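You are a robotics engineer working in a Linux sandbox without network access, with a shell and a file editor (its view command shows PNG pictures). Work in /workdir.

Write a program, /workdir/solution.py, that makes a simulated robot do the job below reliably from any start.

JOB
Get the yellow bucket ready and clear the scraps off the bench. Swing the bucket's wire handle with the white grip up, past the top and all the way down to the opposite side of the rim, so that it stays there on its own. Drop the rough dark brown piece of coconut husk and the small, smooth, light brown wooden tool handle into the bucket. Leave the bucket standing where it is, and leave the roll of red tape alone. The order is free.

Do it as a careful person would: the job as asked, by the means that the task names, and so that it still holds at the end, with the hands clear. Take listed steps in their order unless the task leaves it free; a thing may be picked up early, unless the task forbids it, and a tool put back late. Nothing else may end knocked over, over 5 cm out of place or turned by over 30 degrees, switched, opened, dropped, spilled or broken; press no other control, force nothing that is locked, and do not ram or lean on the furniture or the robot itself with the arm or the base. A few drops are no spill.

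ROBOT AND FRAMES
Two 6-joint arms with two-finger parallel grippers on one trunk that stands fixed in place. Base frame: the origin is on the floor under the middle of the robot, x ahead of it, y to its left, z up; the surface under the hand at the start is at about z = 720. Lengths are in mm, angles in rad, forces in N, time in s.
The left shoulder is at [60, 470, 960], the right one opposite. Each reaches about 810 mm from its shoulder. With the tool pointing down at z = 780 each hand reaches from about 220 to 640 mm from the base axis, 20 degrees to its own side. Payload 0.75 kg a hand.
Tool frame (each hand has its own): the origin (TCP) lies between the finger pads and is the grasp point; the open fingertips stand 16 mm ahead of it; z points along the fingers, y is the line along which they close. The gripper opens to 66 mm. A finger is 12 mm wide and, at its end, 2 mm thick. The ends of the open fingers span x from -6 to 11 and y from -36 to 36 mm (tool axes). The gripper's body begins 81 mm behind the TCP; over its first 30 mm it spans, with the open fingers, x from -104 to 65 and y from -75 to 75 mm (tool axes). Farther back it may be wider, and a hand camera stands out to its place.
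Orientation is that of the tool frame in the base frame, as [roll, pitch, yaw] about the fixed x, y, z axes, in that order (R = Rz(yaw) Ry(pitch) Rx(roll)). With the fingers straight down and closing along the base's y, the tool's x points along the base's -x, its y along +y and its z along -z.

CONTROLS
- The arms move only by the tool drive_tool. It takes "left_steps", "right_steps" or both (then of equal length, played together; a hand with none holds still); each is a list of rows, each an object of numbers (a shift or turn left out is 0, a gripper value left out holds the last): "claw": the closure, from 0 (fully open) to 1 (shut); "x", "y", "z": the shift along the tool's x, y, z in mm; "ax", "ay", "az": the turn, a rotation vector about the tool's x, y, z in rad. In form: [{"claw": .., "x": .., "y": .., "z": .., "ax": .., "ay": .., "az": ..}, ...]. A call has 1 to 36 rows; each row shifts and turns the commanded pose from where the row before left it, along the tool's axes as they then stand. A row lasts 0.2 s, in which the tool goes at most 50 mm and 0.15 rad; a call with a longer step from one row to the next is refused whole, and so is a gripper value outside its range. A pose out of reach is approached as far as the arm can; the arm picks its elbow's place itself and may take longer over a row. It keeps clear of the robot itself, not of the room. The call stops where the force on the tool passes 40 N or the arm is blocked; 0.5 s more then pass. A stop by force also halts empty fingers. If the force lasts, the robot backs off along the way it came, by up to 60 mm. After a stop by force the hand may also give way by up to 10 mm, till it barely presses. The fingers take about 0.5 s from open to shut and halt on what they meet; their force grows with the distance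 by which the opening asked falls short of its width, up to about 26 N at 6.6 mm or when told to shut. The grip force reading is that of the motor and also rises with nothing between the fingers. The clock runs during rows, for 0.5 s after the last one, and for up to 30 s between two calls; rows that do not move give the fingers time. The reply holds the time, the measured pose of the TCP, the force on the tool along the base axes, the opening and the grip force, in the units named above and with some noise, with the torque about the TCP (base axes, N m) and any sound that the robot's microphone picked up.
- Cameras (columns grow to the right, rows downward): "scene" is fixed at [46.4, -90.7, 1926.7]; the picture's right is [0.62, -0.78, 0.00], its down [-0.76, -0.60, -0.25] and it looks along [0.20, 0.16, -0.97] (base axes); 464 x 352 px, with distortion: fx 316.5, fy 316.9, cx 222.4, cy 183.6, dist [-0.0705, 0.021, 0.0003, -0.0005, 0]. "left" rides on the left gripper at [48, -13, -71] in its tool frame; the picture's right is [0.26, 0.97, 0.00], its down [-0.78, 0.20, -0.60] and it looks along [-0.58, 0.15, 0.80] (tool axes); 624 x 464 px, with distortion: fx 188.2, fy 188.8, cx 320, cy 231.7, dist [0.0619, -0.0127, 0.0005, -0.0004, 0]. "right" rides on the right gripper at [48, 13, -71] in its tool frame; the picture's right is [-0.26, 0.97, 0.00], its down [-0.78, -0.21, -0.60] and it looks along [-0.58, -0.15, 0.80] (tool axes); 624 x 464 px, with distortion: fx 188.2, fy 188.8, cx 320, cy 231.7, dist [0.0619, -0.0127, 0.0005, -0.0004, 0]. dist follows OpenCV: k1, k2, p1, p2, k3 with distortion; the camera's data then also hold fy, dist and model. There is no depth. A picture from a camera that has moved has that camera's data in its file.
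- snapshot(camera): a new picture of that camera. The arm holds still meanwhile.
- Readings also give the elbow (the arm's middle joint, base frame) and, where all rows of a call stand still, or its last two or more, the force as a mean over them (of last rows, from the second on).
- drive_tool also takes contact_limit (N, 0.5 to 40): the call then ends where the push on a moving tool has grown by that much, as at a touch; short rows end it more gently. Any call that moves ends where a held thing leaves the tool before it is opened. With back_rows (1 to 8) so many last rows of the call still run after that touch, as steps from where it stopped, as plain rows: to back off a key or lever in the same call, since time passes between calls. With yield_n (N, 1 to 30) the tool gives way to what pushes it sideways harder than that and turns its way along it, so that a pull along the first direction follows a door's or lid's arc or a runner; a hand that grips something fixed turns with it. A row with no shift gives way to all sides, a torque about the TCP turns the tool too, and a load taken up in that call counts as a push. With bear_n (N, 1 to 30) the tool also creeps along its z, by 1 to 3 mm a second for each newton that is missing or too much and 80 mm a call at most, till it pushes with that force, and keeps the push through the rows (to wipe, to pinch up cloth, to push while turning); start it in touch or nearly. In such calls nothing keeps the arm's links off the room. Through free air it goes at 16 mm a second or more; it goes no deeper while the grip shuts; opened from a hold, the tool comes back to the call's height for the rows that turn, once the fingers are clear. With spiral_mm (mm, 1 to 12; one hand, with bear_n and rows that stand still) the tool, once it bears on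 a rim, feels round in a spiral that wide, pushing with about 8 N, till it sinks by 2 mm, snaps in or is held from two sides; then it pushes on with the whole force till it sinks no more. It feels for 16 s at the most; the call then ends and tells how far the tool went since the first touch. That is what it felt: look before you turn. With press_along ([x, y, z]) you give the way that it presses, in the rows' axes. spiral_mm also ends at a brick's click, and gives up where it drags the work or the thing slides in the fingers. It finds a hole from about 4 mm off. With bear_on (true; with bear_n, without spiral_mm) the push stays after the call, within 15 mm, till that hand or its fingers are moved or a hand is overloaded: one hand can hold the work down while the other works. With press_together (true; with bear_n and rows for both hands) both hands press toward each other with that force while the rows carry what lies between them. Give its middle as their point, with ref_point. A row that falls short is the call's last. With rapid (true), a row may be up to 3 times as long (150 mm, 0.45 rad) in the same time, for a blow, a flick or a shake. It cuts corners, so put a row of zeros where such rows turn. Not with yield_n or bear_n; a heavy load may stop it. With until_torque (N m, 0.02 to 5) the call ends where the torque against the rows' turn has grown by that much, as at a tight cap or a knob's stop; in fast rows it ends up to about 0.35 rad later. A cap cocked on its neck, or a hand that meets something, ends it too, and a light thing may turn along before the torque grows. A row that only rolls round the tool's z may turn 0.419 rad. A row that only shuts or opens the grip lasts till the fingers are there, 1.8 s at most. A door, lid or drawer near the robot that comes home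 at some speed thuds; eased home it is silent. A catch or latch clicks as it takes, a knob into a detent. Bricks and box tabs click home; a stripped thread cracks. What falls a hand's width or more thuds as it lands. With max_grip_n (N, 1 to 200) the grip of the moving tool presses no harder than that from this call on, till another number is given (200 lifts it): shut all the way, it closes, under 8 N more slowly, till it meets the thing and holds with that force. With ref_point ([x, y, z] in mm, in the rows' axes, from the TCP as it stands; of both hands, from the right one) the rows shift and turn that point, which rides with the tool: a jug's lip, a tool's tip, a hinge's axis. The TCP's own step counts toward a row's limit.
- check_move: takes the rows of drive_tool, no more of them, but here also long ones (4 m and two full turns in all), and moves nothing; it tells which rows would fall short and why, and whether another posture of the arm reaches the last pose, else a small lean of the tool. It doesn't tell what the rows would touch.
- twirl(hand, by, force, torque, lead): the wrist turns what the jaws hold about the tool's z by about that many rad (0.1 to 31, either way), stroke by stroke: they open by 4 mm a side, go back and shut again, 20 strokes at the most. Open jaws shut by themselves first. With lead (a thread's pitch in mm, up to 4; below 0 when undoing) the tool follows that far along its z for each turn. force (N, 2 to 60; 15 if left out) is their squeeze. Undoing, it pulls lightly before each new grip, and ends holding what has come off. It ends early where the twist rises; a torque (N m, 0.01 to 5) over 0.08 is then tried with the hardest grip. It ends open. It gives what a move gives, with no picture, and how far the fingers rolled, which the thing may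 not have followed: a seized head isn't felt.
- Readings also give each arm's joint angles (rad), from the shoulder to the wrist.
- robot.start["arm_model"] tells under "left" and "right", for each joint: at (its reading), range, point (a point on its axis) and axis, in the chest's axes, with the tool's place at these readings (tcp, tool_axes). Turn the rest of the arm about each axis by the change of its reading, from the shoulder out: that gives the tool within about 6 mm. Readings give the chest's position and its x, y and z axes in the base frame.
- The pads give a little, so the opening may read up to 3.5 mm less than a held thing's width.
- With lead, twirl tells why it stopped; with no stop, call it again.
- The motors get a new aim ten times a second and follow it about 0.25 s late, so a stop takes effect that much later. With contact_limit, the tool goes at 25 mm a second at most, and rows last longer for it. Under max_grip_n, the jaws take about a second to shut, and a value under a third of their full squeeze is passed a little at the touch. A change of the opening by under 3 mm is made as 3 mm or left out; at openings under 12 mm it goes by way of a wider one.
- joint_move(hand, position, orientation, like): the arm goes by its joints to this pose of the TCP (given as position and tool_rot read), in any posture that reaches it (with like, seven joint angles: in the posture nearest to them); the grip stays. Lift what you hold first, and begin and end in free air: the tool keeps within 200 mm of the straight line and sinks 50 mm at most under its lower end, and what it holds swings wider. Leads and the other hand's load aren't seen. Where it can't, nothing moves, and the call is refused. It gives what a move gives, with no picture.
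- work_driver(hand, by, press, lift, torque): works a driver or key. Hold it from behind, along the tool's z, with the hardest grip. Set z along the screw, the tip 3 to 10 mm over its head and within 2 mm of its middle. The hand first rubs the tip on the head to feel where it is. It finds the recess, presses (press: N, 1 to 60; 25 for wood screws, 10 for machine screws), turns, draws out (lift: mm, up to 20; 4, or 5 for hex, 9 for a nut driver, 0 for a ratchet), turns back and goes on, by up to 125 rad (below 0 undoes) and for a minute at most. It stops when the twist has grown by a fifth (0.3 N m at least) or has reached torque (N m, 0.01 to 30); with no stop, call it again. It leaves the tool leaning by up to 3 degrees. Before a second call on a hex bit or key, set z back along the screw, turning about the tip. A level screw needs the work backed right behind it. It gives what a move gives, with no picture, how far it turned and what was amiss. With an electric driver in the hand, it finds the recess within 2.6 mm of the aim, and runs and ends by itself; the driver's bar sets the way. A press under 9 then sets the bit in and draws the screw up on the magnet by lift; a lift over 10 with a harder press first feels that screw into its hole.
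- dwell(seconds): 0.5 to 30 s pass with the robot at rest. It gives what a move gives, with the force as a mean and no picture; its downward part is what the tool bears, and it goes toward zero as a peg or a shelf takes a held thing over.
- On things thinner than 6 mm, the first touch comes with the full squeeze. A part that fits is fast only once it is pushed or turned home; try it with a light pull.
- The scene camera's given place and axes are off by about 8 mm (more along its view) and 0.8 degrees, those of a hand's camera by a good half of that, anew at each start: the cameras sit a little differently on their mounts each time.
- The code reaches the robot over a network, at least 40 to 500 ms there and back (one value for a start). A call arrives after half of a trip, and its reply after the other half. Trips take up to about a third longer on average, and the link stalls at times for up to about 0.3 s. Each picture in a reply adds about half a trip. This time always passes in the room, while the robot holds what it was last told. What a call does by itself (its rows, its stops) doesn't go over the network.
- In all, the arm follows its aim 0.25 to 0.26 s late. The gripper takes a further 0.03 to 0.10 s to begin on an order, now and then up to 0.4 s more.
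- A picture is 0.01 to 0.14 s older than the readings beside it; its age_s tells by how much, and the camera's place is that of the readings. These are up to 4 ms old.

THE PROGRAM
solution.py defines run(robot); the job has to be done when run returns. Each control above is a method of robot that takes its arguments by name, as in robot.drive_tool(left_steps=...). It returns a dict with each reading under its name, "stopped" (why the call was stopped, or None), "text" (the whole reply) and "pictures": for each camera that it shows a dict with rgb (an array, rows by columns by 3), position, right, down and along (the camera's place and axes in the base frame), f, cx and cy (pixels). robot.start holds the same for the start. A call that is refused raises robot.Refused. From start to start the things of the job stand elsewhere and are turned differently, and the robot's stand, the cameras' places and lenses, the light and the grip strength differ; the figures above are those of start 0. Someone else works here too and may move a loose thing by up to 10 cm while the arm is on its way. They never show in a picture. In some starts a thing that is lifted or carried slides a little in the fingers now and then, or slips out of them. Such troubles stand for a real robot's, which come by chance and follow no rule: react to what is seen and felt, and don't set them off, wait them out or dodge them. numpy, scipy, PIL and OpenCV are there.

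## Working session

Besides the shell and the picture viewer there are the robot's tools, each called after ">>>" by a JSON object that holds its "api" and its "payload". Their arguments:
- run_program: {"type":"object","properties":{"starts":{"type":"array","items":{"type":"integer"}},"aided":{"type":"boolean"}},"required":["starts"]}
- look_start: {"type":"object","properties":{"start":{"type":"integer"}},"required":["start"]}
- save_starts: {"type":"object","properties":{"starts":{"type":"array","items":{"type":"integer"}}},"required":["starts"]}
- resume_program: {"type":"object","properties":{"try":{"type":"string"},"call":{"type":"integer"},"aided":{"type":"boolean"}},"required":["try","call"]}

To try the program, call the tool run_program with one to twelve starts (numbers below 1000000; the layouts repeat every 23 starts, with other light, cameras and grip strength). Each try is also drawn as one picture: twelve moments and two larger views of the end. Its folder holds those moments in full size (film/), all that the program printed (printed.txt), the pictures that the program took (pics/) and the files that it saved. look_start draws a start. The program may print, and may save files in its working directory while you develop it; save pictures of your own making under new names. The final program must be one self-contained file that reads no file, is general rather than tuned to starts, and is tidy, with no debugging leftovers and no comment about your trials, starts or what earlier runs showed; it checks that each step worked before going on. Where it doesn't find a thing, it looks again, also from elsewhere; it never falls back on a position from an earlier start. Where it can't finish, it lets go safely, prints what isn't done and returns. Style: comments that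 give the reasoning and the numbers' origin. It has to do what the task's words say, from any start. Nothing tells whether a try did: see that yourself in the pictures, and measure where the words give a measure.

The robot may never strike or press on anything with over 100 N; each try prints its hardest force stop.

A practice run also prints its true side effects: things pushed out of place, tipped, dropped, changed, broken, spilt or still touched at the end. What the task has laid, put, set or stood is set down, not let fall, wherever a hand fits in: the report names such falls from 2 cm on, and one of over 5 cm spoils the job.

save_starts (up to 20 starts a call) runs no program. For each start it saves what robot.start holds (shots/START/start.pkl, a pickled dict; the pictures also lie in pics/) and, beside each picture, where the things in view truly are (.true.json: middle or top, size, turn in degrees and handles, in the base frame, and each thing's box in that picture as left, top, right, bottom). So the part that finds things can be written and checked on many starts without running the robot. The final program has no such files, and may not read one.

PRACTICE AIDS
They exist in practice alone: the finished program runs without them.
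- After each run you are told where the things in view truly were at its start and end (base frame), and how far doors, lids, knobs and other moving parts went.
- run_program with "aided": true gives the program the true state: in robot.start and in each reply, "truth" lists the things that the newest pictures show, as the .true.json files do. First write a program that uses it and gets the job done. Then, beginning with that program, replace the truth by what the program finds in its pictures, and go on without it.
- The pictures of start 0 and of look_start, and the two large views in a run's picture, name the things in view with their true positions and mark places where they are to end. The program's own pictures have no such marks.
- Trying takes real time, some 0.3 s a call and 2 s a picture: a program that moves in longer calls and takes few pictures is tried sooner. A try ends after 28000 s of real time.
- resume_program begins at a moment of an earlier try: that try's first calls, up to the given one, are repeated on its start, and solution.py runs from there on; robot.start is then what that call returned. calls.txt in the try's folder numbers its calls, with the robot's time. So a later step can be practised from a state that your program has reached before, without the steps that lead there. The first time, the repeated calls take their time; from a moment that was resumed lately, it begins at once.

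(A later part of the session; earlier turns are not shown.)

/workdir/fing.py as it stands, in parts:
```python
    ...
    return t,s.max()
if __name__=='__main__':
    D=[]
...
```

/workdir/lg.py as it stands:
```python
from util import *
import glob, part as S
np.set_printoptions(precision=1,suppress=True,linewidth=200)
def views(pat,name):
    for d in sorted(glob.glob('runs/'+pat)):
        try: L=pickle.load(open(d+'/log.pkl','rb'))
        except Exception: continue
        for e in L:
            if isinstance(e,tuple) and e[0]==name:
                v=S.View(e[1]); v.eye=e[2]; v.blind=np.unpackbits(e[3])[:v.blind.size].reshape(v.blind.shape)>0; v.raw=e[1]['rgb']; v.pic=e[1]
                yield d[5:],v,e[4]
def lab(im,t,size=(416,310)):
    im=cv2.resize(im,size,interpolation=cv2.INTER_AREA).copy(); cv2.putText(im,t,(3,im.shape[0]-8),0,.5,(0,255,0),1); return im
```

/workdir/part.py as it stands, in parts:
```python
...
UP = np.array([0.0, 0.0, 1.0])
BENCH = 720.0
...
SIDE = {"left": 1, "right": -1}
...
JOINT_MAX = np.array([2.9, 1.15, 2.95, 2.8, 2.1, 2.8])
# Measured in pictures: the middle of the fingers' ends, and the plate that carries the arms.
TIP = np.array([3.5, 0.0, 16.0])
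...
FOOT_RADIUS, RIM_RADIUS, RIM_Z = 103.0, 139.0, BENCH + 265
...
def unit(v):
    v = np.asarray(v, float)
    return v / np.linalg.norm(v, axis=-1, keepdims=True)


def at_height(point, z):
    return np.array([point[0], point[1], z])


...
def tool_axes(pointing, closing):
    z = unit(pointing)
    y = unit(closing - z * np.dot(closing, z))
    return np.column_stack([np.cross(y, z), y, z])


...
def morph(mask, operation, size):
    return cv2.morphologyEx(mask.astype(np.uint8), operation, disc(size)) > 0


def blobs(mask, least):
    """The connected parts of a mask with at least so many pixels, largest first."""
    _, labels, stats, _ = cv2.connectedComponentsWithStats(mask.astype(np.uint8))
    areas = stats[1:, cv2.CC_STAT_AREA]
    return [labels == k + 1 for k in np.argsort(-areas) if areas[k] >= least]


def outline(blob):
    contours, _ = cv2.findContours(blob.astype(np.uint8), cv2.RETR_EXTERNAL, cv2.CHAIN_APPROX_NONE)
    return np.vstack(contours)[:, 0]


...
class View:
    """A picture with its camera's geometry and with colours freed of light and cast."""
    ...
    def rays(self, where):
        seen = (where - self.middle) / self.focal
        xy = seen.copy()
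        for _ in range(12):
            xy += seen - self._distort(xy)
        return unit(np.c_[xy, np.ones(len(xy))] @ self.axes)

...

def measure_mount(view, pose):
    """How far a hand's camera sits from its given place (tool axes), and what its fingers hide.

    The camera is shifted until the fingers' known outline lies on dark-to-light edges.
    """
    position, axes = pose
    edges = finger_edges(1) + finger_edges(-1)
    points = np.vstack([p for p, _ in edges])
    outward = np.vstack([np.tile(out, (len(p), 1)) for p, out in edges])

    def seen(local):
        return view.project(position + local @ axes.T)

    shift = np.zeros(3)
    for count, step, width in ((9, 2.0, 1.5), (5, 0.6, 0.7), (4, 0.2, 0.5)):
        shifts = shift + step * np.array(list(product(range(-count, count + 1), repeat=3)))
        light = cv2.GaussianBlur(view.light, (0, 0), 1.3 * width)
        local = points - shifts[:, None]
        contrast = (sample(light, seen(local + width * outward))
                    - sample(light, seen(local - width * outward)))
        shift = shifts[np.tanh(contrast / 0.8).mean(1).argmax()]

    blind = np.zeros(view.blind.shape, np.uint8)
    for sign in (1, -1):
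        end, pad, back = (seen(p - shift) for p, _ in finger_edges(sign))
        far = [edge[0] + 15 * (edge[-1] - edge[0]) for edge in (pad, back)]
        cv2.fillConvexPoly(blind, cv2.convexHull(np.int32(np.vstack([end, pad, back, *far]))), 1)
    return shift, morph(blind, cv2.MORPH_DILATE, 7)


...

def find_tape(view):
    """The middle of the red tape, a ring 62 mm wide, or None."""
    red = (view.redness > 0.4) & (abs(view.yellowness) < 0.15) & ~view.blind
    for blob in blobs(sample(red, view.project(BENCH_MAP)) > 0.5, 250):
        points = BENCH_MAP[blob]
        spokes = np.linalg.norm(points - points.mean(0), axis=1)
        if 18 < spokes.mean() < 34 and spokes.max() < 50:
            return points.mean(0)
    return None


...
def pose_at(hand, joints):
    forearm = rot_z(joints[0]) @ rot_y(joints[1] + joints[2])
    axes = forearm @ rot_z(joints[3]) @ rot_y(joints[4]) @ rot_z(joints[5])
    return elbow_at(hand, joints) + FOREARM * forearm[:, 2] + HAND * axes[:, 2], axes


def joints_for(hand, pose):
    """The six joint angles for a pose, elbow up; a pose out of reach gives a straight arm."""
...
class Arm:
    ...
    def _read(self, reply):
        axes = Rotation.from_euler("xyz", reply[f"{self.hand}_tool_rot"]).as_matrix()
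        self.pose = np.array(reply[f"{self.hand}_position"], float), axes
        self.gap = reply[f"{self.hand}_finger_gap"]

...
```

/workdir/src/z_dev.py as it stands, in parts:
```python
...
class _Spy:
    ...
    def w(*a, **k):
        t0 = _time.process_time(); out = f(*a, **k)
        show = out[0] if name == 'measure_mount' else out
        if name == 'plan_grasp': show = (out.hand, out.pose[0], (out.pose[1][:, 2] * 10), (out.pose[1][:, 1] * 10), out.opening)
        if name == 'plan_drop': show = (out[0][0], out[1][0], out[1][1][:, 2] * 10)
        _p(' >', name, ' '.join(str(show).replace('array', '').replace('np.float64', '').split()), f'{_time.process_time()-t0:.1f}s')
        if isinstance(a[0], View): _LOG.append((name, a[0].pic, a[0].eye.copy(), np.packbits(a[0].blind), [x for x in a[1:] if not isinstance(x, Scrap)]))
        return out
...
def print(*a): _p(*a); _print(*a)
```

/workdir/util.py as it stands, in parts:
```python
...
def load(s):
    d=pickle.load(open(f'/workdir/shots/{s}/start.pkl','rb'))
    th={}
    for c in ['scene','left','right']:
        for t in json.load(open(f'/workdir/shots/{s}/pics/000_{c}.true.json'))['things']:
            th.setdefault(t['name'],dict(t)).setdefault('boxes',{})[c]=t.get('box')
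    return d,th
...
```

```bash
cd /workdir && cat > t7.py <<'E'
from lg import *
from part import *
import re,sys
d0,_=load(0); MT={}
for h in SIDE:
    R=Rotation.from_euler('xyz',d0[h+'_tool_rot']).as_matrix(); v=View(d0['pictures'][h]); MT[h]=(v.axes@R,(v.eye-d0[h+'_position'])@R)
u=np.radians(np.arange(0,360,6)); C=np.c_[np.cos(u),np.sin(u),0*u]
MODEL=np.vstack([C*r+UP*z for r,z in((FOOT_RADIUS,BENCH+3),(RIM_RADIUS-1,RIM_Z),(RIM_RADIUS+1,RIM_Z-11))])
BODY=np.vstack([C*r+UP*z for r,z in((FOOT_RADIUS,BENCH+3),(133,RIM_Z))]); LIP=MODEL[60:]
def dist(axes,eye,rays,pts):
    # signed angle from the hull, on a plane facing the bucket
    z=unit(unit(pts-eye).mean(0)); F=tool_axes(z,np.array([.3,.9,.1])); P=(pts-eye)@F; P=P[:,:2]/np.maximum(P[:,2:],1)
    H=P[cv2.convexHull(P.astype(np.float32),returnPoints=False)[:,0]]; H=np.c_[H,np.ones(len(H))]
    N=unit(np.cross(np.roll(H,-1,0),H))
    return (rays@axes@F@N.T).max(1)*188
def data(d):
    snaps=re.findall(r"snap (\w+) .*?'bucket', None, (\[.*?\])|snap (\w+)",open('runs/'+d+'/dev.txt').read())
    pics=[]
    for e in pickle.load(open('runs/'+d+'/log.pkl','rb')):
        if isinstance(e,tuple) and e[0]!='measure_mount' and not(pics and pics[-1][1] is e[1]): pics.append(e)
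    assert len(pics)==len(snaps)
    for e,(h,b,_) in zip(pics,snaps):
        if h not in SIDE: continue
        v=View(e[1]); R=v.axes.T@MT[h][0]; R=Rotation.from_matrix(R).as_matrix(); p=v.eye-R@MT[h][1]; v.eye=e[2]; v.blind=np.unpackbits(e[3])[:v.blind.size].reshape(v.blind.shape)>0
        parts=blobs(morph(morph(v.yellow&~v.blind,cv2.MORPH_OPEN,5),cv2.MORPH_CLOSE,11),2000)
        if not parts: continue
        o=outline(parts[0]); bad=morph(v.blind,cv2.MORPH_DILATE,15); bad[:3]=bad[-60:]=1; bad[:,:3]=bad[:,-3:]=1; o=o[~bad[o[:,1],o[:,0]]][::4]
        if len(o)<20: continue
        yield dict(h=h,name=e[0],v=v,q=joints_for(h,(p,R)),R=R,p=p,o=o,rays=v.rays(o)@R,eye=(v.eye-p)@R,b=at_height(eval(b),0),raw=e[1]['rgb'])
def res(x,w):
    p,R=pose_at(w['h'],w['q']+np.radians(x)); e=p+R@w['eye']
    return np.minimum(*(dist(R.T,e,w['rays'],m+w['b']) for m in(BODY,LIP)))
if __name__=='__main__':
  for d in sorted(glob.glob('runs/00[89]*')):
    W=list(data(d[5:]))
    for h in SIDE:
        V=[w for w in W if w['h']==h and (w['name']!='find_tape' or w['p'][2]>1000 or abs(w['p'][1])>300)]
        if len(V)<5: continue
        x=np.zeros(6)
        for fs in (10,4,1.5): x=least_squares(lambda x:np.concatenate([res(x,w) for w in V]+[x*.5]*3),x,loss='cauchy',f_scale=fs,diff_step=None).x
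        print(d[5:],h[0],x,[f"{w['name'][5:7]}{np.median(abs(res(0*x,w))):.0f}>{np.median(abs(res(x,w))):.1f}" for w in V].__str__().replace("'",""))
E
python t7.py
```

```text
008_start0 r [-0.7 -0.2 -0.1  2.7 -0.1  0.7] [ta7>0.3, gr9>0.5, gr8>0.5, wi7>0.5, ta5>0.7]
008_start13 r [-1.7  0.1 -0.4  5.   0.5 -4.2] [gr15>0.8, gr15>0.8, wi11>0.6, sc13>0.4, sc17>0.9, ta6>1.1]
008_start14 l [ 0.3 -0.1 -0.  -0.8  0.4  0.5] [ta1>0.6, gr2>0.6, gr2>0.8, wi1>0.5, sc2>0.1, sc2>0.1, ta1>0.3]
008_start2 l [-0.5 -0.1 -0.2  2.3  0.6  2.4] [ta10>0.2, gr8>0.6, gr9>0.3, gr9>0.3, gr9>0.3, sc4>0.3, sc4>0.4]
008_start20 l [-0.  -0.5  0.5 -0.4 -0.8 -2.2] [ta6>0.5, gr4>0.4, gr4>0.5, wi3>0.4, sc2>0.3, sc2>0.2, ta4>0.4]
008_start4 l [-1.2 -0.7  1.   2.  -2.2 -1.7] [ta3>1.7, gr4>0.9, gr4>1.6, wi4>0.7, sc4>0.2, ta5>0.8]
008_start5 r [-0.7  0.8 -1.5  2.4  0.5 -0.1] [ta7>0.5, gr5>1.0, gr7>0.4, wi7>0.7, ta7>3.2]
008_start6 l [ 0.6 -1.2  0.6 -0.6  1.2 -1.7] [ta2>0.6, gr4>0.6, gr5>0.4, wi3>0.4, sc0>0.4, sc3>0.4]
008_start7 r [-0.1  0.9 -1.9  0.3  1.7 -5.5] [ta8>0.5, gr4>1.0, gr5>0.7, gr6>2.0, gr5>0.9, wi3>0.7, sc3>0.2, ta5>0.9]
009_start10 l [ 1.1 -0.9  1.  -2.5 -0.3 -1. ] [ta7>0.2, gr7>0.8, gr7>0.9, wi9>2.0, sc5>0.3, sc5>0.3, sc4>0.3, ta5>0.4]
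009_start8 l [-1.5  0.3 -0.5  3.8  0.2 -0.2] [ta10>1.6, gr11>0.5, gr13>0.4, gr13>0.3, gr13>0.5, wi10>1.2, sc6>0.4, sc11>0.3, sc6>0.4, sc9>0.2, sc9>0.7, sc12>0.5]
009_start9 l [-0.7 -1.3  1.9 -1.3 -4.4 -0.6] [ta10>0.8, gr14>0.9, gr14>0.9, wi10>0.9, sc13>0.3, ta21>3.2]
```

```bash
cd /workdir && grep -B44 'SETBACK' runs/009_start8/dev.txt | grep -v 'snap\|look<' | cut -c1-170 | tail -32
```

```text
  #92 t125 l fingers<let_go n1 [ 301.   471.8 1140.2] err [-0.5  0.2  1.1] 0.3 F [2.2, 0.1, -6.8] gap 65.9  
  #93 t126 r fingers<let_go n1 [ 380.9   13.1 1099.9] err [ 0.  -0.3  0.6] 0.0 F [-12.3, -17.9, -12.2] gap 66.0  
  #94 t131 r travel<park n20 [ 304.5 -468.4 1148.8] err [4.5 1.6 8.8] 1.2 F [10.6, 0.8, 8.2] gap 66.0  
 > find_bucket [393.5 31.7 985. ] 0.1s
 > find_tape [ 277.7 -364.5 740. ] 0.0s
 > find_scraps [Scrap(centre=([356.4, 213.2, 732.5]), along=([0., 1., 0.]), size=(75, 25, 25), misfit=(0.8458051482934192), whole=True)] 0.1s
 > plan_grasp ('left', ([356.6, 218.3, 735.2]), ([-0.1, -4.1, -9.1]), ([-10. , 0.4, -0. ]), 66.0) 0.2s
  #96 t135 l travel<pick n16 [358.7 266.8 857.5] err [ 0.4 -0.2 12.7] 1.2 F [1.8, 0.5, 5.7] gap 65.9  
  #97 t136 l settle<pick n1 [358.  265.2 843.8] err [-0.3 -1.8 -1. ] 0.4 F [2.9, -1.6, 6.5] gap 65.9  
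 > find_scraps [Scrap(centre=([348. , 188.7, 732.5]), along=([-0.1, 1. , 0. ]), size=(75, 25, 25), misfit=(0.9007111787932895), whole=True)] 0.0s
 > plan_grasp ('left', ([346.3, 197.4, 738.5]), ([ 1.8, -5.8, -8. ]), ([-9.8, -0.7, -1.7]), 66.0) 0.1s
  #100 t140 l travel<pick n4 [320.9 268.1 824.4] err [-3.3  1.7 -9.7] 1.6 F [9.6, -4.6, -7.4] gap 65.9  
  #101 t141 l settle<pick n1 [324.6 267.2 834. ] err [ 0.4  0.8 -0.1] 0.8 F [11.2, -2.2, -7.7] gap 65.9  
 > find_scraps [Scrap(centre=([354.5, 197.5, 732.5]), along=([-0.1, 1. , 0. ]), size=(75, 25, 25), misfit=(0.9334596668249754), whole=True)] 0.0s
 > plan_grasp ('left', ([354.1, 202.5, 735.2]), ([ 0.3, -4.1, -9.1]), ([-10. , -0.8, 0. ]), 66.0) 0.1s
  #104 t144 l travel<pick n3 [349.1 253.1 850. ] err [-1.1  1.9  5.2] 1.1 F [-10.0, 4.7, 1.1] gap 65.9  
  #105 t144 l settle<pick n1 [351.3 251.3 845.2] err [1.1 0.1 0.4] 0.3 F [-11.3, 5.8, -0.1] gap 65.9  
 > find_scraps [Scrap(centre=([347.3, 190.4, 732.5]), along=([-0.1, 1. , 0. ]), size=(75, 25, 25), misfit=(0.9641293937974723), whole=True)] 0.1s
 > plan_grasp ('left', ([347.8, 199.2, 738.5]), ([-1., -6., -8.]), ([-9.8, -0.6, 1.7]), 66.0) 0.1s
  #108 t148 l travel<pick n3 [358.1 267.6 833.2] err [-1.9 -3.  -0.9] 0.8 F [-11.8, 1.5, 3.2] gap 65.9  
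  #109 t149 l settle<pick n1 [361.1 270.6 834.4] err [ 1.1 -0.   0.3] 0.6 F [-9.9, 0.7, 3.8] gap 65.9  
 > find_scraps [Scrap(centre=([352. , 187.3, 732.5]), along=([-0.1, 1. , 0. ]), size=(75, 25, 25), misfit=(1.171760550195779), whole=True)] 0.0s
 > plan_grasp ('left', ([352.5, 196.1, 738.5]), ([-1., -6., -8.]), ([-9.8, -0.6, 1.7]), 66.0) 0.1s
  #112 t152 l travel<pick n3 [357.1 231.6 783.7] err [-1.   2.8  1.4] 0.4 F [-9.4, 4.8, 6.1] gap 65.9  
  #113 t152 l settle<pick n1 [358.7 228.1 781.7] err [ 0.6 -0.7 -0.6] 0.2 F [-6.7, 5.2, 5.6] gap 65.9  
 > find_scraps [Scrap(centre=([440.2, 189.4, 732.5]), along=([-0.1, 1. , 0. ]), size=(75, 25, 25), misfit=(1.7272260279608505), whole=False)] 0.0s
 > plan_grasp ('left', ([440.8, 197. , 740.7]), ([-1.2, -4.2, -9. ]), ([-9.8, -1. , 1.7]), 66.0) 0.1s
  #116 t156 l travel<pick n5 [453.2 248.4 847.4] err [-1.6  0.9 -1.3] 0.2 F [-14.5, 3.7, 0.3] gap 65.9  
  #117 t157 l settle<pick n1 [455.7 248.2 849.6] err [0.9 0.7 0.9] 0.3 F [-15.5, 4.1, 0.5] gap 65.9  
 > find_scraps [Scrap(centre=([432.4, 171.3, 732.5]), along=([-0., 1., 0.]), size=(75, 25, 25), misfit=(0.9351623585517566), whole=True)] 0.0s
 > plan_grasp ('left', ([433.2, 180. , 738.5]), ([-1.2, -5.9, -8. ]), ([-9.8, -0.3, 1.7]), 66.0) 0.1s
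SETBACK the views of the wooden tool handle don't agree
```

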